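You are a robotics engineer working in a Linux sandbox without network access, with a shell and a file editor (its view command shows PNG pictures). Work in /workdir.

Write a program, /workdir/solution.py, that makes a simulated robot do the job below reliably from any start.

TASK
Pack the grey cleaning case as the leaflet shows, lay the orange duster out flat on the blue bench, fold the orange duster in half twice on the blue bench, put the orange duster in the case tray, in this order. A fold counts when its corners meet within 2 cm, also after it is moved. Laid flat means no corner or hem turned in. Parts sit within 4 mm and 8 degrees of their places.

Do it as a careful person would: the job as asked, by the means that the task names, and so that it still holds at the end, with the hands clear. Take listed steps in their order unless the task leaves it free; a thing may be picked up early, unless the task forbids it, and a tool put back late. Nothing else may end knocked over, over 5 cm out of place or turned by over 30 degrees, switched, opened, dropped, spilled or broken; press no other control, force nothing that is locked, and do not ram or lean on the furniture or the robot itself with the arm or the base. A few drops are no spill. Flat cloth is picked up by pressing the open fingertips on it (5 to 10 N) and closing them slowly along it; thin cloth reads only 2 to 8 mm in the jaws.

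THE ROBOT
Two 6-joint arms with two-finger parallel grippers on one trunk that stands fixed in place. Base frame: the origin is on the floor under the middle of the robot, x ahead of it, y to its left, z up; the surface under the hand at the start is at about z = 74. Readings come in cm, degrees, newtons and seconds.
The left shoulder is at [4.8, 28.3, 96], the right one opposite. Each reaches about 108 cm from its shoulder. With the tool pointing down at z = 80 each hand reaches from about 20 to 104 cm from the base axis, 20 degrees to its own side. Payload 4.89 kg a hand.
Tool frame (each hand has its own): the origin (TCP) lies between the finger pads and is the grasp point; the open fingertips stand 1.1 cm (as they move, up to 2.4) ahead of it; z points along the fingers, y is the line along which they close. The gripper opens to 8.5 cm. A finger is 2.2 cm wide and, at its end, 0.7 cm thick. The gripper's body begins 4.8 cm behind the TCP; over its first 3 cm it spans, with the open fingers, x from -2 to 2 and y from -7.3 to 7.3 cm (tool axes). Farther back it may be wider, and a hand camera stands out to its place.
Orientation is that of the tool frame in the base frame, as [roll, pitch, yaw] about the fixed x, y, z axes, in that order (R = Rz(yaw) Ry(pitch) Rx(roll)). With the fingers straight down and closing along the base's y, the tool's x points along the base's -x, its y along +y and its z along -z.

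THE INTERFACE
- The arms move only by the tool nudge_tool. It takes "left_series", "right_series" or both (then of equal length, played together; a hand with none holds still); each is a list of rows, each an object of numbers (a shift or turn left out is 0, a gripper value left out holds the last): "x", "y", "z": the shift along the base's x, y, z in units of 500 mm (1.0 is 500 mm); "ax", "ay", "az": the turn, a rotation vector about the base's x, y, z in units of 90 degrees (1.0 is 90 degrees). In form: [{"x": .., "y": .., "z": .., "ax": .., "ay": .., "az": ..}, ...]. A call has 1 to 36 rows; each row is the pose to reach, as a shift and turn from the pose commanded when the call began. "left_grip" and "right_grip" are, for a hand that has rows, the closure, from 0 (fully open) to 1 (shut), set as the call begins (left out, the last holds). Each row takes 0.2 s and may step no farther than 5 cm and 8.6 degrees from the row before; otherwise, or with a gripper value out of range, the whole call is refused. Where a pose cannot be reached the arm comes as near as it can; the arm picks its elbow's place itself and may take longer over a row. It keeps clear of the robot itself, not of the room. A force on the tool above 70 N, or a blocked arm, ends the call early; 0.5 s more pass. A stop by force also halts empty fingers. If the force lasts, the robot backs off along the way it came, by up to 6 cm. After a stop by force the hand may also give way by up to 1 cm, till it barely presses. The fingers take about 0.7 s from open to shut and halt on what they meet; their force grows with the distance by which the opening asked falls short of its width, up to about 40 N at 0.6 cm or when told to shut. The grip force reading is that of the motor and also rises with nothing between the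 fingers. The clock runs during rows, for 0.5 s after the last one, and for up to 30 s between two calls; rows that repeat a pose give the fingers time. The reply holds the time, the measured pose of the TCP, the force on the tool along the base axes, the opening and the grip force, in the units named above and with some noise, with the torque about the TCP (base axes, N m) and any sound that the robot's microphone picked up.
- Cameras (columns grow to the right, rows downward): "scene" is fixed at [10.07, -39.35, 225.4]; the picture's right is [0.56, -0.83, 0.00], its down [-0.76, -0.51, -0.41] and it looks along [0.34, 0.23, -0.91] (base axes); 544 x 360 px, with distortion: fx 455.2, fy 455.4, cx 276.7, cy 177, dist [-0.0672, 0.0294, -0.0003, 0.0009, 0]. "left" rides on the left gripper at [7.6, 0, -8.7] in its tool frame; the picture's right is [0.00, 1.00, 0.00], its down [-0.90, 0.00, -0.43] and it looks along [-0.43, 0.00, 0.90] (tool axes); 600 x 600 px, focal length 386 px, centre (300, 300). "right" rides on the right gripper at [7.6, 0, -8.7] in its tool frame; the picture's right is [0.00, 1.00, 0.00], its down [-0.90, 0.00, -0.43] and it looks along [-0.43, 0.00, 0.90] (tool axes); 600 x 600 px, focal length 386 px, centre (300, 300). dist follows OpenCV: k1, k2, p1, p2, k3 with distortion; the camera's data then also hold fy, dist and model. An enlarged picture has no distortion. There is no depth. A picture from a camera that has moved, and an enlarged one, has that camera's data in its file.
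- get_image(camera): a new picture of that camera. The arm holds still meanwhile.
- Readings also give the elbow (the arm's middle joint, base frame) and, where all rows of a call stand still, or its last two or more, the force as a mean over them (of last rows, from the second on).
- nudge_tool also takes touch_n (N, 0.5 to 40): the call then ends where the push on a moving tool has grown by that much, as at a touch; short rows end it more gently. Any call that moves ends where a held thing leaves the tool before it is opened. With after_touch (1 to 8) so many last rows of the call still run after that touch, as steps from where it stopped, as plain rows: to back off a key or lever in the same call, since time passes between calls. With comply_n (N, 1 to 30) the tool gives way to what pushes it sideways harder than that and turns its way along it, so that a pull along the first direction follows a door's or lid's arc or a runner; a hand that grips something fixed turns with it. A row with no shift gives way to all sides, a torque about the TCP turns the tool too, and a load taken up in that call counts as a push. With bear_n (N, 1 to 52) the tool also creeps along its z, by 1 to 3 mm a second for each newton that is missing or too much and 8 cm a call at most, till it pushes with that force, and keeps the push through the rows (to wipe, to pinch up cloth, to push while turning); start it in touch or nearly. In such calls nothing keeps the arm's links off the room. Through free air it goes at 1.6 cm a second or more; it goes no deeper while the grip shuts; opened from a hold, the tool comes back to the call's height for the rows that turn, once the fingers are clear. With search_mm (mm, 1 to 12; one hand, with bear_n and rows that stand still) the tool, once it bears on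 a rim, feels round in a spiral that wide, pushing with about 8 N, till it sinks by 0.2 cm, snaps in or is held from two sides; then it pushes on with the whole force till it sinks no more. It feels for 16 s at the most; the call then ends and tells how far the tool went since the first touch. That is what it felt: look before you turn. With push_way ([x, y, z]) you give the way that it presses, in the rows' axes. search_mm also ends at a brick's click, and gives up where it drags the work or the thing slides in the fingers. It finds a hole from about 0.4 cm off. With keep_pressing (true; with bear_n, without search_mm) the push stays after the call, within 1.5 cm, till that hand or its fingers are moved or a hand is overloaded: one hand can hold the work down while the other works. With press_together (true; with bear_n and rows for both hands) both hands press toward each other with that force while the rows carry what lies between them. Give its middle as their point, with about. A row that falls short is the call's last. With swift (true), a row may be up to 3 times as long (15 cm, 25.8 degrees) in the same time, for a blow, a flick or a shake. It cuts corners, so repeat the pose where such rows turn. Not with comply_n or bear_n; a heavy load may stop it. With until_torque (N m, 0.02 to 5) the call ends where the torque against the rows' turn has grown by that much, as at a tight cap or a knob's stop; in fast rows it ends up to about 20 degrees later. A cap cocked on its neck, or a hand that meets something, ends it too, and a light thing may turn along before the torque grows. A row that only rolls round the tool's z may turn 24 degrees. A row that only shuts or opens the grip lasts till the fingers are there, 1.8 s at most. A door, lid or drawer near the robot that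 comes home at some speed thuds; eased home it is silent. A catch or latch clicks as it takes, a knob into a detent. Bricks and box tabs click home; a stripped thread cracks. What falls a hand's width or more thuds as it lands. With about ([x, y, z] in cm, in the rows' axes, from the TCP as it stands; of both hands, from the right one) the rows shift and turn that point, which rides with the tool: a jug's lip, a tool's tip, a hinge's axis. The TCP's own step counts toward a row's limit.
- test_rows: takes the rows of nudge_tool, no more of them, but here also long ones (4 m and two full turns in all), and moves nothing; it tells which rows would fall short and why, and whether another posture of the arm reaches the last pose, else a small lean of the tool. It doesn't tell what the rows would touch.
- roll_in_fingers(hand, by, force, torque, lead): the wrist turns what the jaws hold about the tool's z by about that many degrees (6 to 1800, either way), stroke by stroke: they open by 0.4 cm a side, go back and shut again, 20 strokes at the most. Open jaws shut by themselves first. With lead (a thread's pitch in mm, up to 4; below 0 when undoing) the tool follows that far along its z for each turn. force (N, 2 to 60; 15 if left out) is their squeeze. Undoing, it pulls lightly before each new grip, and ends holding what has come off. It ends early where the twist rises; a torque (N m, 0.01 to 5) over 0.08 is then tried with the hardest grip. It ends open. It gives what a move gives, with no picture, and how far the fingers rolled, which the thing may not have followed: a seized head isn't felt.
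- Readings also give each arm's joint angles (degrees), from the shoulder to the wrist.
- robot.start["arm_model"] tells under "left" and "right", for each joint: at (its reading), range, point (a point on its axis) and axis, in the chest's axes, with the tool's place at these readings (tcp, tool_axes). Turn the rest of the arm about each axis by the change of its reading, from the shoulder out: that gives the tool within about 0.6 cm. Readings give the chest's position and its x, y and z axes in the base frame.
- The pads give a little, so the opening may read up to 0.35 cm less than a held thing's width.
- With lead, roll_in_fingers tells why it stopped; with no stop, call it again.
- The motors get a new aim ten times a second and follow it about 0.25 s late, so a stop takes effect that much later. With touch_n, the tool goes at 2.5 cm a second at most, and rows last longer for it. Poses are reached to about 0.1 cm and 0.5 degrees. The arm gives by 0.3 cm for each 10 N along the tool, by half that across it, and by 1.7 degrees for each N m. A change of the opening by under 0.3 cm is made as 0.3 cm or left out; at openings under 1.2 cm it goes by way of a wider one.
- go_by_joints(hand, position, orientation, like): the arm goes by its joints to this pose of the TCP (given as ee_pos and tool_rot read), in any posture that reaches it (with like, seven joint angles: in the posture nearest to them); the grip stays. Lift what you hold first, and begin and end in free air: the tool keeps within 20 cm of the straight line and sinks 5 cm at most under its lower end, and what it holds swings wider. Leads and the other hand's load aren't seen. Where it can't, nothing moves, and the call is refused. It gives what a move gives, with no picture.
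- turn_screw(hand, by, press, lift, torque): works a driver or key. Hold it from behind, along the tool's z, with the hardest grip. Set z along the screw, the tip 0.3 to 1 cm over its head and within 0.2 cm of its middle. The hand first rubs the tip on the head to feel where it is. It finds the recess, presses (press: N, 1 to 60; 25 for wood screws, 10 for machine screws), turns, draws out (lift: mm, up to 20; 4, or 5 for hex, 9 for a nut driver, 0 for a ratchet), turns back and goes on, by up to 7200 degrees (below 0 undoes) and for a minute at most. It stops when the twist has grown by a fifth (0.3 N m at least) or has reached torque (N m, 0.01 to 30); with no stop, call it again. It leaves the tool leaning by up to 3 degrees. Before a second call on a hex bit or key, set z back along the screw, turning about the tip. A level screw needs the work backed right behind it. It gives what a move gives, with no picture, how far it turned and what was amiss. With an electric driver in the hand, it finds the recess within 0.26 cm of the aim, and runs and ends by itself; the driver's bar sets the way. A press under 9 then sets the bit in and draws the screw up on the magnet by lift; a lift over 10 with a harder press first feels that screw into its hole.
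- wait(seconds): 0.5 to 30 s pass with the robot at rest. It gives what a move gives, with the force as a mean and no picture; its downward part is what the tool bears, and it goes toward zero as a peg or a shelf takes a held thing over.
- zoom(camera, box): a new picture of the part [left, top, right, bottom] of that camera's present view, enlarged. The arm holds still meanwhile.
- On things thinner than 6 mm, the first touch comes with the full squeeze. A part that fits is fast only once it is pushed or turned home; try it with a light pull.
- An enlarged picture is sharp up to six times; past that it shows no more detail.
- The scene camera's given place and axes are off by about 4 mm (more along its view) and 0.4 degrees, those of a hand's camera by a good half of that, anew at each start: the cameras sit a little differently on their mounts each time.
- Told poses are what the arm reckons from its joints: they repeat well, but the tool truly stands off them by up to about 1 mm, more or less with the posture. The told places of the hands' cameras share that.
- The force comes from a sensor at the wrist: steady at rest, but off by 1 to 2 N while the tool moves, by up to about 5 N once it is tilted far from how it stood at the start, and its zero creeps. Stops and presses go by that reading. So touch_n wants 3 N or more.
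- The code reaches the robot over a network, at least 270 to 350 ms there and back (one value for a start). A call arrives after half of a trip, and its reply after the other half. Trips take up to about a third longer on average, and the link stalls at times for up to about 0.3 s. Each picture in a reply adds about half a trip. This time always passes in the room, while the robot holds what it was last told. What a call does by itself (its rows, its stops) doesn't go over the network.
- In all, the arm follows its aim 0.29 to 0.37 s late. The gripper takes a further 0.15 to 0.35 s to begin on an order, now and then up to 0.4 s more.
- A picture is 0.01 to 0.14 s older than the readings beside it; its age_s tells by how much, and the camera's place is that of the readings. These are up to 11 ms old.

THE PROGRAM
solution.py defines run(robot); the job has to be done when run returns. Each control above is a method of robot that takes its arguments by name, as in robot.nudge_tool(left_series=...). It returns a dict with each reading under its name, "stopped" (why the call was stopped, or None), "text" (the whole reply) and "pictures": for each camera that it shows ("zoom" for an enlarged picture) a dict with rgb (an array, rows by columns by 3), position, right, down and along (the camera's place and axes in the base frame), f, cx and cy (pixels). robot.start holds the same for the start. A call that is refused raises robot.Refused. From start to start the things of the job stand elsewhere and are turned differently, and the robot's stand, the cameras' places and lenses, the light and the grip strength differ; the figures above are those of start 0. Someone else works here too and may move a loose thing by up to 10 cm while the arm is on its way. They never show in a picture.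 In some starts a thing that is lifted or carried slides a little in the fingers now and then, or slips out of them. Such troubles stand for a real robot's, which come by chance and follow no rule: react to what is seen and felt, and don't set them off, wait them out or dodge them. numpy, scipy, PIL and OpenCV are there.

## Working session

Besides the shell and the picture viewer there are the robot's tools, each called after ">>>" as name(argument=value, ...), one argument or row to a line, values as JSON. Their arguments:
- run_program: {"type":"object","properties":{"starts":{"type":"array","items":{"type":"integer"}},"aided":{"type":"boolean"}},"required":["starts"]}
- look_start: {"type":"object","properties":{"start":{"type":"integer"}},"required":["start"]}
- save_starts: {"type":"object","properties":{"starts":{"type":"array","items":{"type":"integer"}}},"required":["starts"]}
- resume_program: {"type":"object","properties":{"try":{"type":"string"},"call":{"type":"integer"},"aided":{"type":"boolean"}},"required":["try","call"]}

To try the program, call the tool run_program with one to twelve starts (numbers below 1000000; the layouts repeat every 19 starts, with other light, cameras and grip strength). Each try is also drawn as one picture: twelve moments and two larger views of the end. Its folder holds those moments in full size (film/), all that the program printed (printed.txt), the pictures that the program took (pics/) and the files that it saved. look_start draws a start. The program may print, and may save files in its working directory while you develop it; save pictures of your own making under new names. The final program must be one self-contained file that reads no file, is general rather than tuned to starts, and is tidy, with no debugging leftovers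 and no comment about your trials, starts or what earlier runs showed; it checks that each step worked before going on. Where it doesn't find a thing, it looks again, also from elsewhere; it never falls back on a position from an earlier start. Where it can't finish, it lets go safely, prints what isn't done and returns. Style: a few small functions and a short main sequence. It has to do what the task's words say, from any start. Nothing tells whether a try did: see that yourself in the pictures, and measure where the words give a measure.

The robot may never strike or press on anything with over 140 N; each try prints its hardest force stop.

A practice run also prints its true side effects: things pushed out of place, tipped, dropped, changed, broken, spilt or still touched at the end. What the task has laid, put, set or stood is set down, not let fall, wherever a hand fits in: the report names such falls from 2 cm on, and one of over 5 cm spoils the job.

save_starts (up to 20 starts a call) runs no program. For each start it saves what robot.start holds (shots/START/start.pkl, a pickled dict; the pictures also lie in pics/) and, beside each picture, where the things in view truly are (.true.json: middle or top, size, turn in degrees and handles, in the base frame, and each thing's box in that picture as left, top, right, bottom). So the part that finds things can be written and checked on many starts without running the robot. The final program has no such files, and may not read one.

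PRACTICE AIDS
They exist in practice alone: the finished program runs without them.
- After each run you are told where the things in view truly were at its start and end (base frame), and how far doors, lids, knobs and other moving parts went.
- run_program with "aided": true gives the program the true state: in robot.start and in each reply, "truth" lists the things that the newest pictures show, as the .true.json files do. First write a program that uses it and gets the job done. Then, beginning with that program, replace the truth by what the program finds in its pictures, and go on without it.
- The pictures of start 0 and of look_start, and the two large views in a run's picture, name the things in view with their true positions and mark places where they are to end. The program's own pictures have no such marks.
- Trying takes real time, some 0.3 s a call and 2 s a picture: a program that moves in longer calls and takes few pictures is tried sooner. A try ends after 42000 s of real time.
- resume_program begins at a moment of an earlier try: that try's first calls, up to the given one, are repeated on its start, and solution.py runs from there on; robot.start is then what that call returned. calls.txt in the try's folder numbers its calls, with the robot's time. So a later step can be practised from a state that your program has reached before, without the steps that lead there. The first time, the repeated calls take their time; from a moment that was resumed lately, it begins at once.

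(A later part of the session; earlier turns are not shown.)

```bash
cd /workdir/dev; cat p0_core.py; cat p4_fold.py
```

```text
"""Pack the cleaning case, lay the duster flat, fold it twice and put it in the case's tray.

Lengths are in cm and angles in degrees, in the robot's base frame. A tool pose is a pair
(position, Rotation).
"""
from collections import namedtuple
from copy import deepcopy
from itertools import permutations, product

import cv2
import numpy as np
from scipy.ndimage import distance_transform_edt, gaussian_filter1d, map_coordinates, maximum_filter
from scipy.optimize import least_squares
from scipy.spatial.transform import Rotation

BENCH_Z = 74.0
UP = np.array([0.0, 0.0, 1.0])
HANDS = ("left", "right")
SIDE = {"left": 1, "right": -1}
OTHER = {"left": "right", "right": "left"}
OPEN = 8.5
ROW_TIME = 0.2


class Failed(Exception):
    """A step did not work and cannot be put right."""


# ---------------------------------------------------------------- geometry

def turn(axis, degrees):
    return Rotation.from_euler(axis, degrees, degrees=True)


DOWN = turn("y", 180)


def tool(yaw=0.0, tilt=0.0, roll=0.0):
    """Fingers down, closing across `yaw`; `tilt` points them along yaw, `roll` to its left."""
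    return turn("z", yaw) * turn("y", -tilt) * turn("x", roll) * DOWN


def tool_angles(hand, rotation):
    """The yaw, tilt and roll of a tool rotation, the yaw within the range of this hand's wrist."""
    yaw, pitch, roll = (rotation * DOWN.inv()).as_euler("ZYX", degrees=True)
    return np.array([wrap(yaw + 25 * SIDE[hand]) - 25 * SIDE[hand], -pitch, roll])


def at(point, z):
    return np.array([point[0], point[1], z], float)


def heading(degrees):
    return np.array([np.cos(np.radians(degrees)), np.sin(np.radians(degrees)), 0.0])


def bearing(vector):
    return float(np.degrees(np.arctan2(vector[1], vector[0])))


def wrap(degrees, period=360):
    return (degrees + period / 2) % period - period / 2


def norm(vectors):
    return np.linalg.norm(vectors, axis=-1)


def unit(vector):
    return vector / max(norm(vector), 1e-9)


def swing(start, end):
    """The shortest rotation that takes one direction to another."""
    return Rotation.align_vectors([end], [start])[0]


def ring(count):
    angles = np.arange(count) * 2 * np.pi / count
    return np.stack([np.cos(angles), np.sin(angles), 0 * angles], axis=1)


def tip_length(gap):
    """How far the fingertips stand ahead of the TCP at this opening."""
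    return float(np.interp(gap, [0, 2, 4, 6, OPEN], [2.4, 2.4, 2.25, 1.9, 1.1]))


def climb(score, start, steps, halvings):
    """Pattern search for the maximum of `score`; returns the value and the place."""
    place, steps = np.array(start, float), np.array(steps, float)
    best = score(place)
    for _ in range(halvings):
        for _ in range(12):
            trials = [place + sign * move for move in np.diag(steps) if move.any() for sign in (1, -1)]
            values = [score(trial) for trial in trials]
            if max(values) <= best:
                break
            best, place = max(values), trials[int(np.argmax(values))]
        steps /= 2
    return best, place


def reaches(hand, position, rotation):
    """Whether the pose lies well inside the arm's reach and its wrist's range."""
    finger, side = rotation.apply(UP), SIDE[hand]
    wrist = position - 24.2 * finger - [6.0, 42.0 * side, 96.0]
    distance = norm(wrist[:2])
    if distance < 24:
        return False
    shoulder = bearing(wrist) + side * np.degrees(np.arcsin(12.7 / distance))
    across = heading(shoulder + 90)
    forearm_end = wrist - 10 * unit(np.cross(finger, across))
    stretch = np.hypot(forearm_end @ heading(shoulder), forearm_end[2])
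    twist = tool_angles(hand, rotation)[0] - shoulder
    return 16 < stretch < 79.5 and abs(twist) < 168 and abs(finger @ across) < 0.94


# ---------------------------------------------------------------- pictures

UNSEEN, BENCH, RED, GREEN, YELLOW, WHITE, BLUE, DARK, BROWN, ORANGE, GREY = range(11)


def log_colours(rgb):
    """Warmth (red over blue), greenness and lightness of each pixel, as logarithms."""
    red, green, blue = np.log(cv2.GaussianBlur(rgb.astype(np.float32), (0, 0), 0.9) + 4).transpose(2, 0, 1)
    return red - blue, green - (red + blue) / 2, (red + green + blue) / 3


def bench_tint(rgb):
    """Warmth and greenness of the blue bench as this camera shows it."""
    warm, green, light = log_colours(rgb)
    blue = (warm < -0.15) & (abs(green) < 0.1) & (light > np.median(light))
    return np.median(warm[blue]), np.median(green[blue])


class View:
    """A hand camera's picture, placed in the base frame and sorted into colours."""

    def __init__(self, picture, tint, mount, hand_hulls):
        self.picture = picture
        self.focal, self.centre = picture["f"], np.array([picture["cx"], picture["cy"]]) - 0.5
        self.grey = cv2.GaussianBlur(picture["rgb"].astype(np.float32).mean(axis=2), (0, 0), 0.8)
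        self.remount(mount)
        warm, green, light = log_colours(picture["rgb"])
        self.warm, self.green = warm - tint[0], green - tint[1]
        self.colours = self.sort_colours(light)
        for hull in hand_hulls:
            self.fill(self.colours, hull, UNSEEN)

    def remount(self, mount):
        """Correct the told camera by a shift and a turn in its own axes."""
        told = np.array([self.picture[name] for name in ("right", "down", "along")])
        self.position = self.picture["position"] + mount[:3] @ told
        self.axes = Rotation.from_rotvec(mount[3:], degrees=True).as_matrix() @ told

    def sort_colours(self, light):
        warm, green = self.warm, self.green
        like_bench = (abs(warm) < 0.16) & (abs(green) < 0.06)
        lit = like_bench & (light > 4.2)
        light -= np.median(light[lit]) if lit.mean() > 0.02 else 5.0
        rules = [
            (like_bench & (light > -0.85), BENCH),
            ((green > 0.09) & (warm < 0.35), GREEN),
            ((green < -0.09) & (warm < 0.05) & (light > -1.2), BLUE),
            ((green < -0.22) & (warm > 0.25), RED),
            ((warm > 0.85) & (green > -0.11) & (warm / 2 - green > 0.48), ORANGE),
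            ((warm > 0.55) & (green > 0.0), YELLOW),
            ((warm > 0.5) & (green < -0.07) & (light < -0.3), BROWN),
            (light > -0.25, WHITE),
        ]
        return np.select(*zip(*rules), DARK).astype(np.uint8)

    def pixels(self, points):
        local = (np.asarray(points, float) - self.position) @ self.axes.T
        return self.centre + self.focal * local[..., :2] / np.maximum(local[..., 2:], 0.5)

    def rays(self, pixels):
        flat = (np.asarray(pixels, float) - self.centre) / self.focal
        return np.concatenate([flat, np.ones_like(flat[..., :1])], axis=-1) @ self.axes

    def on_level(self, pixels, z):
        """Where the pixels' rays meet the level plane at height z."""
        rays = self.rays(pixels)
        return self.position + rays * (z - self.position[2]) / np.minimum(rays[..., 2:], -1e-3)

    def ground(self, z):
        """Where each pixel's ray meets the level plane at height z."""
        return self.on_level(np.moveaxis(np.indices(self.colours.shape)[::-1], 0, -1), z)

    def sample(self, image, points, order=0):
        """The image's values at these points of the room; 0 outside the picture."""
        pixels = self.pixels(points)
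        return map_coordinates(image, [pixels[..., 1], pixels[..., 0]], order=order)

    def fill(self, image, points, value, origin=(0, 0)):
        """Paint the outline of a convex body into an image."""
        corners = np.clip((self.pixels(points) - origin) * 16, -1e5, 1e5)
        cv2.fillConvexPoly(image, cv2.convexHull(np.round(corners).astype(np.int32)), int(value), shift=4)


# ---------------------------------------------------------------- arms

class Rig:
    """Both arms and their cameras."""

    def __init__(self, robot):
        self.robot, self.state = robot, robot.start
        self.tint = {hand: bench_tint(robot.start["pictures"][hand]["rgb"]) for hand in HANDS}
        self.mount = {hand: np.zeros(6) for hand in HANDS}
        self.held = {}

    def position(self, hand):
        return np.array(self.state[f"{hand}_ee_pos"])

    def rotation(self, hand):
        return Rotation.from_euler("xyz", self.state[f"{hand}_tool_rot"], degrees=True)

    def pose(self, hand):
        return self.position(hand), self.rotation(hand)

    def gap(self, hand):
        return self.state[f"{hand}_finger_gap"]

    def play(self, paths, gaps=None, **options):
        """Run through one pose a row for each hand; returns why it was stopped, if it was."""
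        options.update({f"{hand}_grip": float(np.clip(1 - gap / OPEN, 0, 1)) for hand, gap in (gaps or {}).items()})
        for first in range(0, max(map(len, paths.values())), 36):
            for hand, path in paths.items():
                position, rotation = self.pose(hand)
                rows = [[*(p - position) / 50, *(r * rotation.inv()).as_rotvec(degrees=True) / 90]
                        for p, r in path[first:first + 36]]
                options[f"{hand}_series"] = [dict(zip(("x", "y", "z", "ax", "ay", "az"), map(float, row)))
                                             for row in rows]
            try:
                self.state = self.robot.nudge_tool(**options)
            except self.robot.Refused as refusal:
                return str(refusal)
            if self.state["stopped"]:
                return self.state["stopped"]
        missed = max(norm(self.position(hand) - path[-1][0]) for hand, path in paths.items())
        return "out of reach" if missed > 2 and "out of reach" in self.state["text"] else None

    def move(self, routes, speed=22.0, settle=0, **options):
        """Take each hand through its list of poses, in step, starting and ending gently."""
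        keys = {hand: np.array([[*p, *tool_angles(hand, r)] for p, r in [self.pose(hand), *route]])
                for hand, route in routes.items()}
        legs = np.diff(list(keys.values()), axis=1)
        rows = np.maximum(norm(legs[..., :3]) / speed, norm(legs[..., 3:]) / 36).max(axis=0) / ROW_TIME
        times = []
        for leg, count in enumerate(rows):
            ease_in = [0.4] if leg == 0 and count > 1 else []
            ease_out = [0.6, 0.25] if leg == len(rows) - 1 and count > 1 else []
            steps = np.array(ease_in + [1.0] * max(int(np.ceil(count - sum(ease_in + ease_out))), 1) + ease_out)
            times += list(leg + np.cumsum(steps) / steps.sum())
        times += [len(rows)] * settle
        paths = {}
        for hand, key in keys.items():
            values = np.stack([np.interp(times, range(len(key)), column) for column in key.T], axis=1)
            paths[hand] = [(value[:3], tool(*value[3:])) for value in values]
        return self.play(paths, **options)

    def go(self, hand, *poses, gap=None, **options):
        return self.move({hand: poses}, gaps=None if gap is None else {hand: gap}, **options)

    def shift(self, hand, offset, **options):
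        return self.go(hand, (self.position(hand) + offset, self.rotation(hand)), **options)

    def grip(self, gaps, rows=1, **options):
        return self.play({hand: [self.pose(hand)] * rows for hand in gaps}, gaps, **options)

    def hulls(self, hand):
        """Convex bodies that cover the gripper, to mask it in pictures."""
        position, rotation = self.pose(hand)
        half, tip = self.gap(hand) / 2, tip_length(self.gap(hand))
        bodies = [product((-2.5, 2.5), (-4.2, 4.2), (-7.8, -4.6))]
        for side in (1, -1):
            bodies.append(product((-1.3, 1.3), (side * (half - 0.2), side * (half + 1.1)), (tip + 0.2, tip - 4)))
            bodies.append([*product((-2.1, 2.1), (side * (half - 0.2), side * (half + 3.2)), (tip - 3.7,)),
                           *product((-2.1, 2.1), (side * 0.5, side * 7.5), (-6.5,))])
        return [position + rotation.apply(list(body)) for body in bodies]

    def look(self, hand, box=None):
        if box is None:
            picture = self.robot.get_image(camera=hand)["pictures"][hand]
        else:
            picture = self.robot.zoom(camera=hand, box=box)["pictures"]["zoom"]
        return View(picture, self.tint[hand], self.mount[hand], self.hulls(hand))

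    def look_at(self, hand, points, margin=25):
        """An enlarged picture that holds these points."""
        position, rotation = self.pose(hand)
        local = rotation.inv().apply(np.reshape(points, (-1, 3)) - position) - [7.6, 0, -8.7]
        local = local @ np.array([[0, 1, 0], [-0.902, 0, -0.431], [-0.431, 0, 0.902]]).T
        pixels = 300 + self.robot.start["pictures"][hand]["f"] * local[:, :2] / local[:, 2:]
        half = float(np.clip(np.ptp(pixels, axis=0).max() / 2 + margin, 60, 300))
        middle = np.clip((pixels.min(axis=0) + pixels.max(axis=0)) / 2, half, 600 - half)
        return self.look(hand, [int(value) for value in (*(middle - half), *(middle + half))])



# ---------------------------------------------------------------- folding

OPT = dict(steps=60, real=3600, past=-0.5, side=1.8, over=2.2, oh=2.1, oh2=2.1, corner=45, band=3.2, inset=4.0)


def side_middles(duster, toward):
    """The middles of the side that faces this way and of the opposite one."""
    middles = (duster.corners + np.roll(duster.corners, -1, axis=0)) / 2
    return np.roll(middles, -np.argmax(middles @ toward), axis=0)[::2]


def fold_once(rig, site, duster):
    """Lift the duster by its middle line and lay its hanging halves back over the bench's edge."""
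    pinch(rig, site.case, facing_grips(*side_middles(duster, heading(90)), OPT["side"]))
    hem, edge, hang = Hem(rig), at([site.edge[0], site.case[1] + 40], BENCH_Z), (DUSTER_SIDE - PINCH_GAP) / 2
    hem.carry([at(hem.middle, BENCH_Z + 16)], speed=14)
    hem.draw_taut(0.4)
    hem.carry([edge + [-3, 0, 16], edge + [-3, 0, hang - OPT["over"]]], 90, settle=2)
    log("hang", [rig.gap(h) for h in HANDS], corners_all())
    arc = [edge + (hang - OPT["over"]) * np.array([np.cos(angle), 0, np.sin(angle)]) for angle in np.radians([80, 55, 35, 18])]
    hem.carry(arc + [edge + [hang + 1.5, 0, 1]], tilts=[10, 22, 33, 40, 40], speed=10, settle=1)
    rig.grip(dict.fromkeys(HANDS, 2.5), rows=2)
    return see_duster(rig, site.case, edge + [9, 0, 0], 38)


def turn_strip(rig, site, duster):
    """Press on the duster and turn it lengthwise, with one end out over the bench's edge."""
    left, right = side_middles(duster, heading(90))
    reach_down(rig, site.case, facing_grips(left, right, 5.5), 2.5)
    press(rig, HANDS, 4)
    hem = Hem(rig)
    end = at([site.edge[0] + norm(left - right) / 2 - OPT["oh"], max(site.case[1] + 36, 0)], hem.middle[2])
    hem.carry([end + [4.5, 0, 0]] * 5 + [end], [*np.linspace(hem.line, 0, 5), 0], speed=8, bear_n=4)
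    return see_duster(rig, site.case, end, 38)


def take_overhang(rig, site, grips, inward, advance):
    """Take what overhangs the bench's edge by its faces, lifting it with the lower finger; returns the fingers' tilt.

    Each hand's grip is (a point of the duster's outline, the upright tool's rotation).
    """
    tilt = OPT.get("tilt") or 15 + 0.55 * site.edge[0]
    closing = np.cos(np.radians(tilt)) * inward + np.sin(np.radians(tilt)) * UP

    def move(steps, gap, **options):
        routes = {hand: [parked(hand, site.case)] * len(steps) for hand in HANDS}
        for hand, (point, upright) in grips.items():
            rotation = tilted(upright, inward, tilt)
            rim = at(point, BENCH_Z) + (site.edge[0] - point[0]) * inward
            middle = rim + gap / 2 * closing - rotation.apply([0, 0, tip_length(gap)])
            routes[hand] = [(middle - back * inward + height * UP, rotation) for back, height in steps]
        if rig.move(routes, **options):
            raise Failed("the hands do not get to the duster's edge")

    low = 1.1 - OPEN * closing[2]
    move([(1, 14), (4, 4), (3.6, 0), (2, low)], OPEN, settle=1)
    def peek(name):
        if OPT.get("peek") == 2:
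            for hand in grips: rig.look_at(hand, [at(grips[hand][0], BENCH_Z + 1)], 130)
            log("peek", name, corners_all())

    lift = [(0.6, low), (0.6, -2.2), (0.85, -0.6), (0.4, 0.4)] + [(-0.1, 0.8), (-0.7, 0.9)] * advance
    move(lift, OPEN, speed=4)
    peek("lift")
    for gap in np.linspace(OPEN, 0, 8)[1:]:
        move(lift[-1:], gap, gaps=dict.fromkeys(grips, gap))
        if 2 < gap < 3: peek("narrow")
    peek("shut")
    log("clamped", [(rig.gap(hand), rig.state[hand + "_gripper_force"]) for hand in grips], corners_all())
    clamp(rig, grips)
    return tilt


def fold_again(rig, site, duster):
    """Take the overhanging end by its corners and lay it on the other end."""
    near, far = corner_pairs(duster)
    inward = unit(np.mean(far - near, axis=0))
    across = np.cross(UP, inward)
    tilt = take_overhang(rig, site, {hand: (corner - band * SIDE[hand] * across, tool(bearing(inward) - 90 * SIDE[hand], 13))
                                     for hand, corner, band in zip(HANDS, near, (OPT["band"], 1.5))}, inward, False)
    hem = Hem(rig)
    start = hem.middle
    end = at(far.mean(axis=0) - (start - near.mean(axis=0)) @ inward * inward, BENCH_Z)
    back = next(back for back in range(40, -1, -5) if all(
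        reaches(hand, end + 6 * SIDE[hand] * across - rotation.apply([0, 0, 2.4]), rotation)
        for hand in HANDS for rotation in [tilted(rig.rotation(hand), -inward, tilt + back)]))
    log("back", back, corners_all())
    path = ((0.1, 4, 0.1), (0.3, 9.5, 0.3), (0.5, 12, 0.5), (0.7, 9.5, 0.8), (0.9, 4, 1))
    hem.carry([at(start + part * (end - start), BENCH_Z + height) for part, height, _ in path], tilts=[turned * (tilt + back) for *_, turned in path], speed=12)
    if OPT.get("peek"):
        for hand in HANDS: rig.look(hand)
    log("above", corners_all())
    hem.carry([end + 0.9 * UP], tilts=tilt + back, speed=6, settle=1)
    log("down", np.round(end, 1), np.round(far, 1).tolist())
    rig.grip(dict.fromkeys(HANDS, 2.0), rows=2)
    return see_duster(rig, site.case, end - 6 * inward, 28)


def slide_to_edge(rig, site, duster):
    """Press on the folded duster and turn its loose corners out over the bench's edge."""
    out = duster.frame[np.argmax(duster.frame @ heading(OPT["corner"]))] - duster.centre
    change = wrap(180 - bearing(out))
    yaw = closing_along(out, -change / 2)
    reach_down(rig, site.case, {"right": (duster.centre, tool(yaw))}, 7)
    press(rig, ["right"], 4)
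    end = np.array([site.edge[0] + norm(out) - OPT["oh2"], *rig.position("right")[1:]])
    rig.go("right", (end + [4, 0, 0], tool(yaw + change)), (end, tool(yaw + change)), speed=8, bear_n=4)
    return see_duster(rig, site.case, end, 30)


def overhang(site, duster):
    """The middle of what overhangs the bench's edge."""
    beyond = duster.outline[duster.outline[:, 0] < site.edge[0]]
    if len(beyond) == 0:
        raise Failed("the duster's corners are not over the bench's edge")
    return beyond.mean(axis=0)


def bend_down(rig, site, duster):
    """Take the curl out of the overhanging corners: one finger holds them on the edge, the other bends them over it."""
    gap, rotation = 2.2, tilted(tool(90), heading(0), 32)
    inner = np.array([site.edge[0] + 0.8, overhang(site, duster)[1], BENCH_Z])
    position = inner - rotation.apply([0, 0, tip_length(gap)]) - gap / 2 * turn("y", -32).apply(heading(0))
    rig.go("right", (position + [2, 0, 12], rotation), (position + [2, 0, 2.2], rotation), (position + [0, 0, 2.0], rotation), gap=gap, settle=1)
    rig.go("right", (position - 0.2 * UP, rotation), touch_n=3)
    log("bent", np.round(rig.position("right") - position, 2), corners_all())
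    rig.shift("right", [0, 0, 5])
    return see_duster(rig, site.case, duster.centre, 30)


def pat(rig, site, duster):
    corner = duster.frame[np.argmax(duster.frame @ heading(site.case[2] + 135))]
    smooth(rig, {"right": corner}, duster.centre, TRAY_FLOOR + 0.6)
    return see_duster(rig, site.case, duster.centre, 28)


def stow(rig, site, duster):
    """Take the folded duster by its loose corners and lay it along the tray's diagonal."""
    tilt = take_overhang(rig, site, {"right": (overhang(site, duster), tool(90))}, heading(0), True)
    start, way, upright = fingertips(rig, "right"), heading(site.case[2] + 135), tool(site.case[2] + 45)
    end = in_case(site.case, [TRAY_MIDDLE - 5.8, 7, TRAY_FLOOR])
    route = [(start + [4, 0, 10], tilted(tool(90), heading(0), tilt / 2)), (start + [11, 0, 23], tool(90)),
             *((end - back * way + height * UP, upright) for back, height in ((10, 23), (20.5, 23), (20.5, 19)))]
    carry_cloth(rig, {"right": route}, speed=14, settle=2)
    if OPT.get("peek"): rig.look("right"); log("hang", rig.gap("right"), corners_all())
    steps = ((17, 16, 12), (11, 12.5, 21), (5.5, 6.5, 30), (2.5, 2, 30), (0, 1.2, 30))
    carry_cloth(rig, {"right": [(end - back * way + height * UP, tilted(upright, -way, lean)) for back, height, lean in steps]}, speed=10, settle=1)
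    rig.grip({"right": 2.0}, rows=2)
    return see_duster(rig, site.case, in_case(site.case, [TRAY_MIDDLE, 0, TRAY_FLOOR]), 28)
```

```bash
cd /workdir/dev; cat p3_cloth.py
```

```text
# ---------------------------------------------------------------- seeing the duster

DUSTER_SIDE = 29.1
# outline: points 0.25 cm apart; frame: the smallest rectangle around it; corners: its points nearest the frame's. All anticlockwise.
Duster = namedtuple("Duster", "outline centre area frame corners")
# A corner of the outline, the direction into the cloth from it, and its angle.
Tip = namedtuple("Tip", "point inward angle index")
# Where the duster is worked on: the middle of the clear bench that both hands reach, and the bench's edge before it.
Site = namedtuple("Site", "case middle edge")


def trace(view, z):
    """The duster as it shows on the level z, and whether all of it is in view; None if it does not show."""
    vivid = (view.colours == ORANGE) & (view.warm + 3 * view.green > 1.05)
    mask = largest(cv2.morphologyEx(vivid.astype(np.uint8), cv2.MORPH_OPEN, np.ones((3, 3))))
    if mask.sum() < 1500:
        return None, False
    contour = max(cv2.findContours(mask.astype(np.uint8), cv2.RETR_EXTERNAL, cv2.CHAIN_APPROX_NONE)[0], key=len)
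    points = gaussian_filter1d(view.on_level(contour[:, 0], z), 1.0, axis=0, mode="wrap")
    area = cv2.contourArea(points[:, :2].astype(np.float32), oriented=True)
    points = points[::int(np.sign(area))]
    along = np.cumsum(norm(points - np.roll(points, 1, axis=0)))
    outline = np.stack([np.interp(np.arange(0, along[-1], 0.25), along, column) for column in points.T], axis=1)
    middle_xy, size, yaw = cv2.minAreaRect(outline[:, :2].astype(np.float32))
    frame = at(middle_xy, z) + turn("z", yaw).apply(np.array([[1, 1, 0], [-1, 1, 0], [-1, -1, 0], [1, -1, 0]]) * at(size, 0) / 2)
    corners = np.array([outline[np.argmax(outline @ heading(yaw + 45 + 90 * k))] for k in range(4)])
    hidden = np.pad(view.colours == UNSEEN, 1, constant_values=True).astype(np.uint8)
    whole = not (cv2.dilate(hidden, np.ones((7, 7)))[1:-1, 1:-1] & mask).any()
    return Duster(outline, at(middle_xy, z), abs(area), frame, corners), whole


def look_down(rig, case, spot, height):
    """A picture of the bench around the spot, taken by the right hand if it reaches."""
    poses = {hand: (at(spot + [-0.11 * height, 0.1 * height * SIDE[hand], 0], BENCH_Z + height), tool()) for hand in HANDS}
    hand = "right" if reaches("right", *poses["right"]) else "left"
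    rig.move({hand: [poses[hand]], OTHER[hand]: [parked(OTHER[hand], case)]}, gaps=dict.fromkeys(HANDS, OPEN), settle=1)
    return rig.look(hand)


def find_site(rig, case):
    """Measure the bench's front edge beside the case."""
    withdraw(rig)
    y = max(case[1] + 47, 10)
    plan = Plan((10, y - 25), (80, y + 15), 0.1)
    for back in (3, 13):
        colours = plan.colours([look_down(rig, case, at([case[0] - back, y - 8], BENCH_Z), 47)], BENCH_Z)[0]
        first = int(np.median(np.argmax(plan.opened(colours == BENCH, 1.5), axis=0)))
        if first > 10 and np.mean(colours[first - 10] != UNSEEN) > 0.5:
            edge = at([plan.cells[first, 0, 0], y], BENCH_Z)
            log("edge", edge)
            return Site(case, edge + [18.5, 0, 0], edge)
    raise Failed("the bench's edge is not in sight")


def see_duster(rig, case, spot, height=47):
    """Look for the duster at the spot, then all over the bench."""
    withdraw(rig)
    for spot in [spot] + [at(case[:2] + offset, BENCH_Z) for offset in ((0, 45), (10, 70), (-3, 5), (20, 40))]:
        for _ in range(3):
            duster, whole = trace(look_down(rig, case, spot, height), BENCH_Z + 0.2)
            if duster is None or whole:
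                break
            spot, height = duster.centre, 47
        if duster and duster.outline[:, 0].max() > case[0] - 16:
            log("duster", round(duster.area), "sides", np.round(sides(duster), 1), np.round(norm(duster.corners[:2] - duster.corners[2:]), 1), brief_truth())
            return duster
    raise Failed("the duster is not in sight on the bench")


def sides(duster):
    return norm(np.roll(duster.corners, -1, axis=0) - duster.corners)


def tips(duster):
    """The outline's corners."""
    ahead, behind = (np.roll(duster.outline, shift, axis=0) - duster.outline for shift in (-14, 14))
    angles = np.degrees(np.arctan2(np.cross(ahead, behind)[:, 2], np.sum(ahead * behind, axis=1))) % 360
    sharpest = (angles == -maximum_filter(-angles, 21, mode="wrap")) & (angles < 140)
    return [Tip(duster.outline[i], unit(ahead[i] + behind[i]), angles[i], i) for i in np.flatnonzero(sharpest)]


def frame_sides(duster):
    return norm(duster.frame - np.roll(duster.frame, 1, axis=0))


def lacks(duster):
    """How far the outline stays from each of the frame's corners."""
    return np.array([norm(duster.outline - corner).min() for corner in duster.frame])


def share(duster):
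    """How much of the duster's area shows."""
    return duster.area / DUSTER_SIDE ** 2


def lies_flat(duster, lack):
    """Whether the outline is the whole square, but for this much at a corner."""
    return frame_sides(duster).min() > DUSTER_SIDE - 0.9 and share(duster) > 0.93 and lacks(duster).max() < lack


# ---------------------------------------------------------------- handling the duster

PINCH_GAP = 4.0
PINCH_FORCE = 8.0
DICE = np.random.default_rng(1)


def tips_at(hand, point, rotation, gap=0.0):
    """The tool pose that has the fingertips at the point, leaning outward if that is needed to reach it."""
    axis = unit(np.cross(point - [6, 42 * SIDE[hand], 0], UP))
    for lean in range(0, 41, 5):
        leaning = Rotation.from_rotvec(lean * axis, degrees=True) * rotation
        position = point - leaning.apply([0, 0, tip_length(gap)])
        if reaches(hand, position, leaning):
            return position, leaning
    return point - rotation.apply([0, 0, tip_length(gap)]), rotation


def closing_along(direction, prefer):
    """The yaw, nearest the preferred one, at which the fingers close along this direction."""
    return prefer + wrap(bearing(direction) - 90 - prefer, 180)


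def fingertips(rig, hand):
    return rig.position(hand) + rig.rotation(hand).apply([0, 0, tip_length(rig.gap(hand))])


def holds_cloth(rig, hand):
    return 0.04 < rig.gap(hand) < 3


def press(rig, hands, force):
    """Bear down with the fingertips until each hand feels about this force."""
    for _ in range(4):
        rig.play({hand: [rig.pose(hand)] * 4 for hand in hands}, bear_n=force)
        if all(rig.state[f"{hand}_force"][2] > force - 2.5 for hand in hands):
            return


def clamp(rig, hands):
    """Fingers that have halted on soft cloth without squeezing it are shut once more."""
    weak = [hand for hand in hands if rig.state[f"{hand}_gripper_force"] < 15]
    if weak:
        rig.grip({hand: rig.gap(hand) + 0.35 for hand in weak})
        rig.grip(dict.fromkeys(weak, 0))
    return weak


def reach_down(rig, case, grips, gap):
    """Bring each hand's fingertips to just above its (spot, rotation); returns their poses there."""
    centre = np.mean([spot for spot, _ in grips.values()], axis=0)
    routes = {hand: [tips_at(hand, spot + 16 * UP + 5 * unit(spot - centre), rotation, gap),
                     *(tips_at(hand, spot + height * UP, rotation, gap) for height in (8, 1))]
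              for hand, (spot, rotation) in grips.items()}
    if rig.move({hand: routes.get(hand, [parked(hand, case)] * 3) for hand in HANDS}, gaps=dict.fromkeys(grips, gap), settle=1):
        raise Failed("the hands do not get to the duster")
    return {hand: route[-1] for hand, route in routes.items()}


def pinch(rig, case, grips, gap=PINCH_GAP, layers=1):
    """Press each hand's open fingertips on the cloth at its (spot, rotation) and close them on a ridge of it."""
    above = reach_down(rig, case, grips, gap)
    empty = list(grips)
    for wider in (1, 1.5, None):
        press(rig, empty, PINCH_FORCE)
        rig.grip(dict.fromkeys(empty, 0), rows=3, bear_n=PINCH_FORCE)
        weak = clamp(rig, empty)
        log("pinched", {h: (np.round(grips[h][0][:2], 1).tolist(), rig.gap(h), rig.state[h + "_gripper_force"], h in weak) for h in empty})
        empty = [hand for hand in empty if rig.gap(hand) < 0.135 * layers]
        if not empty:
            return
        if wider:
            rig.move({hand: [above[hand]] for hand in empty}, gaps=dict.fromkeys(empty, gap + wider), settle=4)
    raise Failed("the fingers did not pick up the duster")


def carry_cloth(rig, routes, **options):
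    """Take the fingertips through these (point, rotation), and check that they still hold the cloth."""
    stopped = rig.move({hand: [tips_at(hand, *step) for step in route] for hand, route in routes.items()}, **options)
    if not all(holds_cloth(rig, hand) for hand in routes) or stopped and "touch_n" not in options:
        raise Failed("the duster slipped out of the fingers")


def tilted(rotation, toward, degrees):
    """The tool's rotation with its fingers swung toward this level direction."""
    return Rotation.from_rotvec(degrees * np.cross(toward, UP), degrees=True) * rotation


class Hem:
    """An edge of the duster that both hands have just pinched; `line` is the bearing from the right hand to the left."""

    def __init__(self, rig):
        left, right = (fingertips(rig, hand) for hand in HANDS)
        self.rig, self.middle, self.width, self.line = rig, (left + right) / 2, norm(left - right), bearing(left - right)
        self.line = 90 + wrap(self.line - 90)
        self.rotations = {hand: turn("z", -self.line) * rig.rotation(hand) for hand in HANDS}

    def carry(self, points, lines=None, tilts=0, **options):
        """Take the edge's middle through these points; `tilts` point the fingers toward the robot."""
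        steps = list(zip(points, *(np.broadcast_to(values, len(points)) for values in (self.line if lines is None else lines, tilts))))
        carry_cloth(self.rig, {hand: [(point + SIDE[hand] * self.width / 2 * heading(line),
                                       tilted(turn("z", line) * rotation, heading(line + 90), tilt)) for point, line, tilt in steps]
                               for hand, rotation in self.rotations.items()}, **options)
        self.middle, self.line = steps[-1][:2]

    def lift(self, top):
        """Lift the edge to this point, turning it square to the robot on the way."""
        shares = np.linspace(0.2, 1, 5)
        self.carry(self.middle + np.outer(shares, top - self.middle) + np.outer(1 - shares, 6 * UP),
                   np.linspace(self.line, 90, len(shares)))

    def draw_taut(self, slack):
        self.width = DUSTER_SIDE - 1
        self.carry([self.middle], touch_n=3)
        self.width = norm(fingertips(self.rig, "left") - fingertips(self.rig, "right")) - slack
        log("taut", round(self.width + slack, 1), [(self.rig.gap(h), self.rig.state[h + "_force"][1]) for h in HANDS], corner_span())


def let_go(rig, hands, gap=PINCH_GAP):
    rig.grip(dict.fromkeys(hands, gap), rows=2)
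    rig.move({hand: [(rig.position(hand) + 10 * UP, rig.rotation(hand))] for hand in hands})


def put_cloth_down(rig, site):
    """After a failed step: bring what the hands still hold over the bench, lower it and let go."""
    holding = [hand for hand in HANDS if holds_cloth(rig, hand)]
    if any(rig.position(hand)[2] > BENCH_Z + 4 for hand in holding):
        start = np.mean([fingertips(rig, hand) for hand in holding], axis=0)
        route = (at(start, max(start[2], BENCH_Z + 18)), site.middle + [8, 0, 18], site.middle + [8, 0, 2])
        rig.move({hand: [(rig.position(hand) + point - start, rig.rotation(hand)) for point in route] if hand in holding
                  else [(rig.position(hand) + [0, 8 * SIDE[hand], 20], rig.rotation(hand)), *[parked(hand, site.case)] * 2]
                  for hand in HANDS})
    rig.grip(dict.fromkeys(HANDS, PINCH_GAP), rows=2)
    withdraw(rig)


def lay_route(end, way, hang, drag):
    """Fingertip points that sweep a cloth hanging this far onto the bench and draw it along the way to the end."""
    steps = ((hang + drag + 3, hang + 2), (hang + drag - 2, hang - 3), (0, OPT["inset"] - 1.2), (0, 0.7))
    return [end - way * back + UP * height for back, height in steps]


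def draw_out(rig, site, duster, whim):
    """Hang the duster from one of its tips and lay it out along the bench; `whim` varies the choice of the tip."""
    options = [(norm(tip.point - duster.centre) - 0.08 * max(tip.angle, 90) + 2 * SIDE[hand] * tip.inward[1]
                + whim * DICE.normal(), hand, tip)
               for tip, hand in product(tips(duster), HANDS) if reaches(hand, tip.point + 6 * UP, tool())
               and (hand == "right" or not over_case(site.case, tip.point))]
    if not options:
        raise Failed("the duster is out of reach")
    _, hand, tip = max(options, key=lambda option: option[0])
    way, spot = heading(-90 * SIDE[hand]), tip.point + min(OPT["inset"], 5.5) * tip.inward
    log("draw", whim, hand, np.round(tip.point, 1))
    change = wrap(bearing(way) - bearing(tip.inward), 180)
    yaw = closing_along(tip.inward, -change / 2)
    pinch(rig, site.case, {hand: (spot, tool(yaw))})
    route = lay_route(site.middle + 15 * way, way, 36, 10)
    route = [((spot + duster.centre) / 2 + 22 * UP, tool(yaw))] + [(point, tool(yaw + change)) for point in route]
    carry_cloth(rig, {hand: route})
    let_go(rig, [hand])


def hem_merit(duster, first, second, held):
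    """How much the outline from one tip on to another looks like a whole hem, other than the one last `held`."""
    between = np.roll(duster.outline, -first.index, axis=0)[:(second.index - first.index) % len(duster.outline)]
    chord = second.point - first.point
    bulge = abs(np.cross(unit(chord), between - first.point)[:, 2]).mean()
    span, again = norm(chord) - DUSTER_SIDE, outward(first.point, second.point) @ held
    shortness, sameness = np.interp(share(duster), (0.7, 0.9), (0.5, 2)), np.interp(again, (-1, 0.5, 0.8), (-1.5, 0.7, 5))
    return -max(-shortness * span, 3 * (span - 0.8)) - bulge - sameness - 0.08 * (abs(first.angle - 90) + abs(second.angle - 90))


def likeliest_hem(duster, held, whim):
    """The two tips, anticlockwise, that most look like the ends of a hem; or None."""
    options = [(hem_merit(duster, first, second, held) + whim * DICE.normal(), first.point, second.point)
               for first, second in permutations(tips(duster), 2) if norm(first.point - second.point) > 19]
    merit, *ends = max(options, key=lambda option: option[0], default=[-99])
    log("hem", round(merit, 1), whim, np.round(ends, 1).tolist())
    return ends if merit > -6 - 10 * share(duster) else None


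def outward(first, second):
    """The direction out of the cloth from its edge between two points, taken anticlockwise."""
    return unit(np.cross(second - first, UP))


def facing_grips(left, right, inset, lean=0):
    """Pinches for both hands on the line between two points, closing across it; the cameras face out if they can."""
    grips = {}
    for hand, end, other in (("left", left, right), ("right", right, left)):
        spot, yaw = end + inset * unit(other - end), bearing(other - end)
        usable = reaches(hand, *tips_at(hand, spot, tool(yaw, lean)))
        grips[hand] = spot, tool(yaw, lean) if usable else tool(yaw + 180, -lean)
    return grips


def spread(rig, site, ends, way, past_edge):
    """Hang the duster from a hem, draw it taut and lay it out this way.

    Laid toward the robot and past the bench's edge, the held hem falls open when it is let go.
    """
    inset = OPT["inset"]
    left, right = (end - inset * outward(*ends) for end in ends[::-int(np.sign(way[0]))])
    pinch(rig, site.case, facing_grips(left, right, 2.3))
    hem = Hem(rig)
    hem.width = min(hem.width, DUSTER_SIDE - 6)
    end = 30 if way[0] > 0 else OPT["past"] if past_edge else 10
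    route = lay_route(site.edge + [end, 0, 0], way, DUSTER_SIDE - 1 - inset, 8 if way[0] < 0 and past_edge else 3)
    hem.lift(route[0])
    hem.draw_taut(0.4)
    hem.carry(route[1:], speed=18)
    let_go(rig, HANDS, 5)


def draw_in(rig, site, duster):
    """Press on the far corners and draw the duster back from the bench's edge."""
    corners = duster.corners[np.argsort(-duster.corners[:, 0])[:2]]
    spots = [corner + 4.5 * unit(duster.centre - corner) for corner in corners]
    if abs(spots[0][1] - spots[1][1]) > 14 and spots[1][0] > site.edge[0] + 3:
        spots = dict(zip(HANDS, sorted(spots, key=lambda spot: -spot[1])))
    else:
        spots = {nearer_hand(spots[0]): spots[0]}
    rig.move({hand: [tips_at(hand, spots[hand] + height * UP, tool(-45 * SIDE[hand])) if hand in spots else parked(hand, site.case)
                     for height in (14, 1)] for hand in HANDS}, gaps=dict.fromkeys(spots, 0), settle=1)
    press(rig, spots, 5)
    distance = np.clip(site.edge[0] + DUSTER_SIDE + 4 - corners[1, 0], 4, 14)
    rig.move({hand: [(rig.position(hand) + [distance, 0, 0], rig.rotation(hand))] for hand in spots}, speed=8, bear_n=5)


def smooth(rig, corners, centre, level):
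    """Stroke each hand's corner outward and press it flat."""
    for steps, speed in ((((4, 9), (6.3, 2)), 22), (((6.3, 0.8), (4, 0.5), (0.9, 0.5)), 6)):
        rig.move({hand: [tips_at(hand, at(corner + inset * unit(centre - corner), level + height), tool()) for inset, height in steps]
                  for hand, corner in corners.items()}, speed=speed, gaps=dict.fromkeys(corners, 0))
    press(rig, corners, 5)
    rig.move({hand: [(rig.position(hand) + 8 * UP, rig.rotation(hand))] for hand in corners})


def corner_pairs(duster):
    """The near and the far pair of the frame's corners, each from left to right."""
    left, right = (half[np.argsort(half[:, 0])] for half in np.split(duster.frame[np.argsort(-duster.frame[:, 1])], 2))
    return np.stack([left, right], axis=1)


def lay_flat(rig, site, spot):
    """Spread the duster until it lies flat; returns it. Steps that gain nothing make the next choice more varied."""
    held, best, idle, draws, smoothed = np.zeros(3), 0, 0, 0, False
    for _ in range(OPT["steps"]):
        if _time.time() - _LOG["t0"] > OPT["real"]: break
        duster, spot = see_duster(rig, site.case, spot), site.middle
        if share(duster) > 0.88: log("SQ", smoothed, round(share(duster), 3), frame_sides(duster)[:2].round(1), lacks(duster).round(1), duster.frame[:, :2].round(1).tolist(), corners_all())
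        if smoothed and lies_flat(duster, 1.25):
            return duster
        smoothed = not smoothed and lies_flat(duster, 3.2)
        try:
            if duster.outline[:, 0].min() < site.edge[0] + 0.3:
                smoothed = False
                draw_in(rig, site, duster)
            elif smoothed:
                log("smooth")
                for pair in corner_pairs(duster):
                    smooth(rig, dict(zip(HANDS, pair)), duster.centre, BENCH_Z + 0.15)
            else:
                best, idle = (share(duster), 0) if share(duster) > best + 0.04 else (best, idle + 1)
                patience = np.interp(share(duster), (0.33, 0.34, 0.8), (-1, 2, 6))
                if idle <= patience and (ends := likeliest_hem(duster, held, 0.7 * idle)):
                    held, way = outward(*ends), heading(0 if outward(*ends)[0] > 0 else 180)
                    spread(rig, site, ends, way, share(duster) > 0.7)
                    held = way
                else:
                    held, best, draws = np.zeros(3), 0, draws + 1
                    draw_out(rig, site, duster, 3 * (draws > 2))
        except Failed as failure:
            log("FAILED:", failure)
            put_cloth_down(rig, site)
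    raise Failed("the duster does not lie flat")
```

```bash
cd /workdir/dev; cat devlog.py cyc.py x2.py v.py; cat /tmp/cp.py; cat /tmp/seq.py; ls ../runs | tail -15; ls ../runs/072_start0; head -c 1500 ../runs/072_start0/cycles.jsonl
```

```text
# ---- development only
import time as _time, json as _json
np.set_printoptions(suppress=True, linewidth=200)
_LOG = {"robot": None, "clock": 0, "truth": {}, "t0": _time.time(), "n": 0, "file": None}
def log(*a):
    if _LOG["file"] is None: _LOG["file"] = open("log.txt", "w")
    print(f"[{_LOG['clock']:.0f}s #{_LOG['n']} r{_time.time()-_LOG['t0']:.0f}]", *a, file=_LOG["file"], flush=True)
def truth(name): return _LOG["truth"].get(name)
class Spy:
    def __init__(s, robot):
        s._r = robot; s.start = robot.start; s.Refused = robot.Refused; s._note(robot.start)
    def _note(s, r):
        _LOG["clock"] = r.get("clock", _LOG["clock"])
        for t in r.get("truth", []): _LOG["truth"][t["name"]] = t
        if r.get("truth"):
            with open("truth.jsonl", "a") as f: f.write(_json.dumps([_LOG["n"], r["truth"]]) + "\n")
        if r.get("stopped") and "as much as was asked" not in r["stopped"]: log("STOP", r["stopped"].split(";")[0][:200])
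        if "text" in r and _LOG["n"]:
            with open("texts.txt", "a") as f: f.write(f"#{_LOG['n']} " + r["text"] + "\n")
        return r
    def __getattr__(s, name):
        f = getattr(s._r, name)
        def call(**kw):
            _LOG["n"] += 1
            return s._note(f(**kw))
        return call

def cloth_truth():
    t = truth("orange duster")
    if t:
        c = np.array(t["own_corners"])
        log("  true", c.tolist(), "open", t["lies_open"], "top", t["top_z"], "sides", np.round(norm(c - np.roll(c, 1, 0)), 1), np.round(norm(c[:2] - c[2:]), 1))
        return c

def resumed(robot, mount=None):
    spy = Spy(robot)
    start = dict(robot.start)
    start["pictures"] = {h: spy.get_image(camera=h)["pictures"][h] for h in HANDS}
    spy.start = start
    rig = Rig(spy)
    if mount is not None: rig.mount["right"] = np.array(mount)
    return rig

def fold_truth(way):
    """true corner mismatches as (along way, across, up)"""
    t = truth("orange duster")
    if not t: return
    c = np.array(t["own_corners"]); R = np.array([way, np.cross(UP, way), UP])
    pairs = [(i, j) for i in range(4) for j in range(i) if norm(c[i] - c[j]) < 8]
    log("  MISS", [(np.round(R @ (c[i] - c[j]) * np.sign(c[i][2] - c[j][2] + 1e-6), 1).tolist(), round(float(norm(c[i] - c[j])), 1)) for i, j in pairs], "top", t["top_z"])

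def brief_truth():
    t = truth("orange duster")
    return t and ("open", t["lies_open"], "z", [round(c[2] - 74, 1) for c in t["own_corners"]], round(t["top_z"] - 74, 1))

def corner_span():
    t = truth("orange duster")
    if not t: return
    c = np.array(t["own_corners"]); c = c[np.argsort(-c[:, 2])]
    return round(float(norm(c[0] - c[1])), 1)

def corners_from(point):
    t = truth("orange duster")
    return t and [np.round(c - point, 1).tolist() for c in np.array(t["own_corners"]) if norm(c - point) < 14]

def corners_all():
    t = truth("orange duster")
    return t and np.round(np.array(t["own_corners"]) - [0, 0, 74], 1).tolist()

def record(rig, stage, duster, cycle):
    if stage != "flat": rig.look_at("right", duster.corners, 20)
    t = truth("orange duster"); c = np.array(t["own_corners"])
    pairs = [(i, j) for i in range(4) for j in range(i) if norm(c[i] - c[j]) < 9]
    row = dict(cycle=cycle, stage=stage, call=_LOG["n"], opt=dict(OPT), corners=c.tolist(), top=t["top_z"], sides=sides(duster).round(1).tolist(), area=round(duster.area),
               seen=duster.corners[:, :2].round(2).tolist(), miss=round(max([float(norm(c[i] - c[j])) for i, j in pairs] + [0]), 1), pairs=len(pairs))
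    with open("cycles.jsonl", "a") as f: f.write(_json.dumps(row) + "\n")
    log("REC", cycle, stage, row["miss"], row["pairs"], corners_all())

STAGES = (("one", fold_once), ("turned", turn_strip), ("two", fold_again), ("slid", slide_to_edge), ("bent", bend_down), ("tray", stow), ("patted", pat))

def cycles(rig, site, spot, variants):
    for cycle, variant in enumerate(variants):
        OPT.update(variant); log("VARIANT", variant)
        duster = lay_flat(rig, site, spot)
        record(rig, "flat", duster, cycle)
        try:
            for name, step in STAGES:
                duster = step(rig, site, duster)
                record(rig, name, duster, cycle)
        except Failed as failure:
            log("FAILED:", failure)
            put_cloth_down(rig, site)
        spot = duster.centre

def run(robot):
    rig = Rig(Spy(robot))
    try:
        case = pack(rig)
        log("PACKED", case.round(2), rig.mount["right"].round(3).tolist())
        site = find_site(rig, case)
        cycles(rig, site, at(case[:2] + [11, 63], BENCH_Z), V[::1 if int(robot.start["right_ee_pos"][0] * 100) % 2 else -1])
    except Failed as failure:
        print("not done:", failure)
V = [dict(inset=4.0, past=-0.5), dict(inset=6.2, past=-1.2)] * 3
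import sys,re,glob,json,cv2,numpy as np
# cp.py out cols size RUN:first:last ... : top views of the duster at each look, rectified (robot at bottom), with true corners
def views(run):
    d=f'/workdir/runs/{run}'
    looks=[int(l.split()[0]) for l in open(d+'/calls.txt') if re.search(r'get_image|zoom',l)]
    tr={}
    try:
        for l in open(d+'/truth.jsonl'):
            n,t=json.loads(l); tr[n]=t
    except FileNotFoundError: pass
    pics=sorted(glob.glob(d+'/pics/*.png'),key=lambda f:int(f.split('/')[-1].split('_')[0]))
    pics=pics[len(pics)-len(looks):]
    return [(n,p,tr.get(n)) for n,p in zip(looks,pics)]
def rect(p,t,size,span=48):
    j=json.load(open(p[:-4]+'.json')); im=cv2.imread(p)
    du=[x for x in t or [] if x['name']=='orange duster']
    A=np.array([j['right'],j['down'],j['along']]); pos=np.array(j['position'])
    if du: c=np.array(du[0]['own_corners']); m=np.array(du[0].get('center') or du[0].get('centre') or du[0].get('position') or c.mean(axis=0))[:2]
    else:
        c=[]; b,g,r=im.astype(float).transpose(2,0,1); v,u=np.nonzero((r>1.9*b+20)&(g>1.2*b)&(r>1.2*g))
        if not len(u): return None
        ray=np.array([(np.median(u)-j['cx'])/j['f'],(np.median(v)-j['cy'])/j['f'],1])@A; m=(pos+ray*(74-pos[2])/ray[2])[:2]
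    s=span/size; v,u=np.indices((size,size)); P=np.dstack([m[0]+(size/2-v)*s,m[1]+(size/2-u)*s,0*u+74.2])
    L=(P-pos)@A.T
    out=cv2.remap(im,(j['cx']-.5+j['f']*L[...,0]/L[...,2]).astype('f'),(j['cy']-.5+j['f']*L[...,1]/L[...,2]).astype('f'),cv2.INTER_LINEAR)
    for k,q in enumerate(c):
        px=(int(size/2-(q[1]-m[1])/s),int(size/2-(q[0]-m[0])/s))
        cv2.circle(out,px,3,[(0,0,255),(0,160,0),(255,0,0),(0,0,0)][k],-1)
    return out,(du[0]['lies_open'] if du else '')
if __name__=='__main__':
    cols,size=int(sys.argv[2]),int(sys.argv[3]); ims=[]
    for a in sys.argv[4:]:
        run,first,last=a.split(':')
        for n,p,t in views(run):
            if int(first)<=n<=int(last) and 'zoom' not in p:
                r=rect(p,t,size)
                if r is None: continue
                cv2.putText(r[0],f'{run.split("start")[1]}#{n} {r[1]}',(2,12),0,0.42,(255,255,255),1); ims.append(r[0])
    while len(ims)%cols: ims.append(np.zeros_like(ims[0]))
    cv2.imwrite('/workdir/view/'+sys.argv[1]+'.png',np.vstack([np.hstack(ims[i:i+cols]) for i in range(0,len(ims),cols)]))
import sys,re,glob
for run in sorted(glob.glob(f'/workdir/runs/{sys.argv[1]}_*')):
    out=[]
    for l in open(run+'/log.txt'):
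        n=re.search(r'#(\d+)',l)[1]; b=l.split('] ',1)[1]
        if b.startswith('duster'):
            m=re.search(r"'open', ([\d.]+)",b); out.append(str(round(100*float(m[1]))) if m else str(round(float(b.split()[1])/8.47)))
        elif b.startswith('hem') and len(b.split())>4: out.append('h')
        elif b.startswith('draw'): out.append('d')
        elif b.startswith('smooth'): out.append('s')
        elif b.startswith('VARIANT'): out.append('\n   ['+','.join(re.findall(r': ([^,}]+)',b))+']')
        elif b.startswith('REC'):
            p=b.split()
            if p[2]=='flat': out.append(f'<flat#{n}>')
            else: out[-1]=f'{p[2]}:{p[3]}'
        elif b.startswith('FAILED'): out.append('F('+b[12:34].strip()+')#'+n)
        elif b.startswith('STOP'): out.append('S#'+n)
        elif b.startswith('pinched'):
            g=re.findall(r"\], ([\d.]+),",b)
            if any(float(x)<0.135 for x in g): out.append('x')
    print(run.split('start')[1],' '.join(out))
071_start6
071_start8
071_start9
072_start0
072_start39
072_start40
072_start41
072_start43
072_start44
072_start46
072_start47
072_start49
072_start50
072_start55
072_start56
calls.txt
cycles.jsonl
film
film.png
log.txt
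pics
printed.txt
solution.py
texts.txt
truth.jsonl
{"cycle": 0, "stage": "flat", "call": 241, "opt": {"steps": 60, "real": 3600, "past": -1.2, "side": 1.8, "over": 2.2, "oh": 2.1, "oh2": 2.1, "corner": 45, "band": 3.2, "inset": 6.2}, "corners": [[36.0, -3.9, 74.3], [65.6, -3.6, 74.1], [66.1, 25.5, 74.3], [36.5, 25.5, 74.2]], "top": 75.3, "sides": [28.9, 29.1, 28.5, 29.2], "area": 852, "seen": [[36.85, 25.11], [36.25, -3.76], [65.37, -3.5], [66.02, 24.98]], "miss": 0, "pairs": 0}
{"cycle": 0, "stage": "one", "call": 257, "opt": {"steps": 60, "real": 3600, "past": -1.2, "side": 1.8, "over": 2.2, "oh": 2.1, "oh2": 2.1, "corner": 45, "band": 3.2, "inset": 6.2}, "corners": [[35.7, -18.8, 74.6], [35.7, -18.2, 74.4], [35.8, 11.2, 74.1], [35.8, 10.7, 74.4]], "top": 74.9, "sides": [29.6, 14.3, 29.6, 14.3], "area": 429, "seen": [[36.14, 10.86], [36.02, -18.74], [50.32, -18.54], [50.49, 11.05]], "miss": 0.6, "pairs": 2}
{"cycle": 0, "stage": "turned", "call": 267, "opt": {"steps": 60, "real": 3600, "past": -1.2, "side": 1.8, "over": 2.2, "oh": 2.1, "oh2": 2.1, "corner": 45, "band": 3.2, "inset": 6.2}, "corners": [[33.0, 7.4, 73.4], [33.3, 7.3, 73.4], [62.8, 7.4, 74.1], [62.3, 7.5, 74.3]], "top": 74.9, "sides": [29.3, 14.3, 29.3, 14.1], "area": 428, "seen": [[62.52, 7.09], [33.19, 7.0], [33.54, -7.28], [62.84, -6.99]], "miss": 0.5, "pairs": 2}
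{"cycle": 0, "stage": "two", "call": 284, "opt": {"steps": 60, "real": 3600, "past": -1.2, "side": 1.8, "over": 2.2, "oh": 2.1, "oh2": 2.1, "corner": 45, "band": 3.2, "inset": 6.2}, "corners": [[64
```

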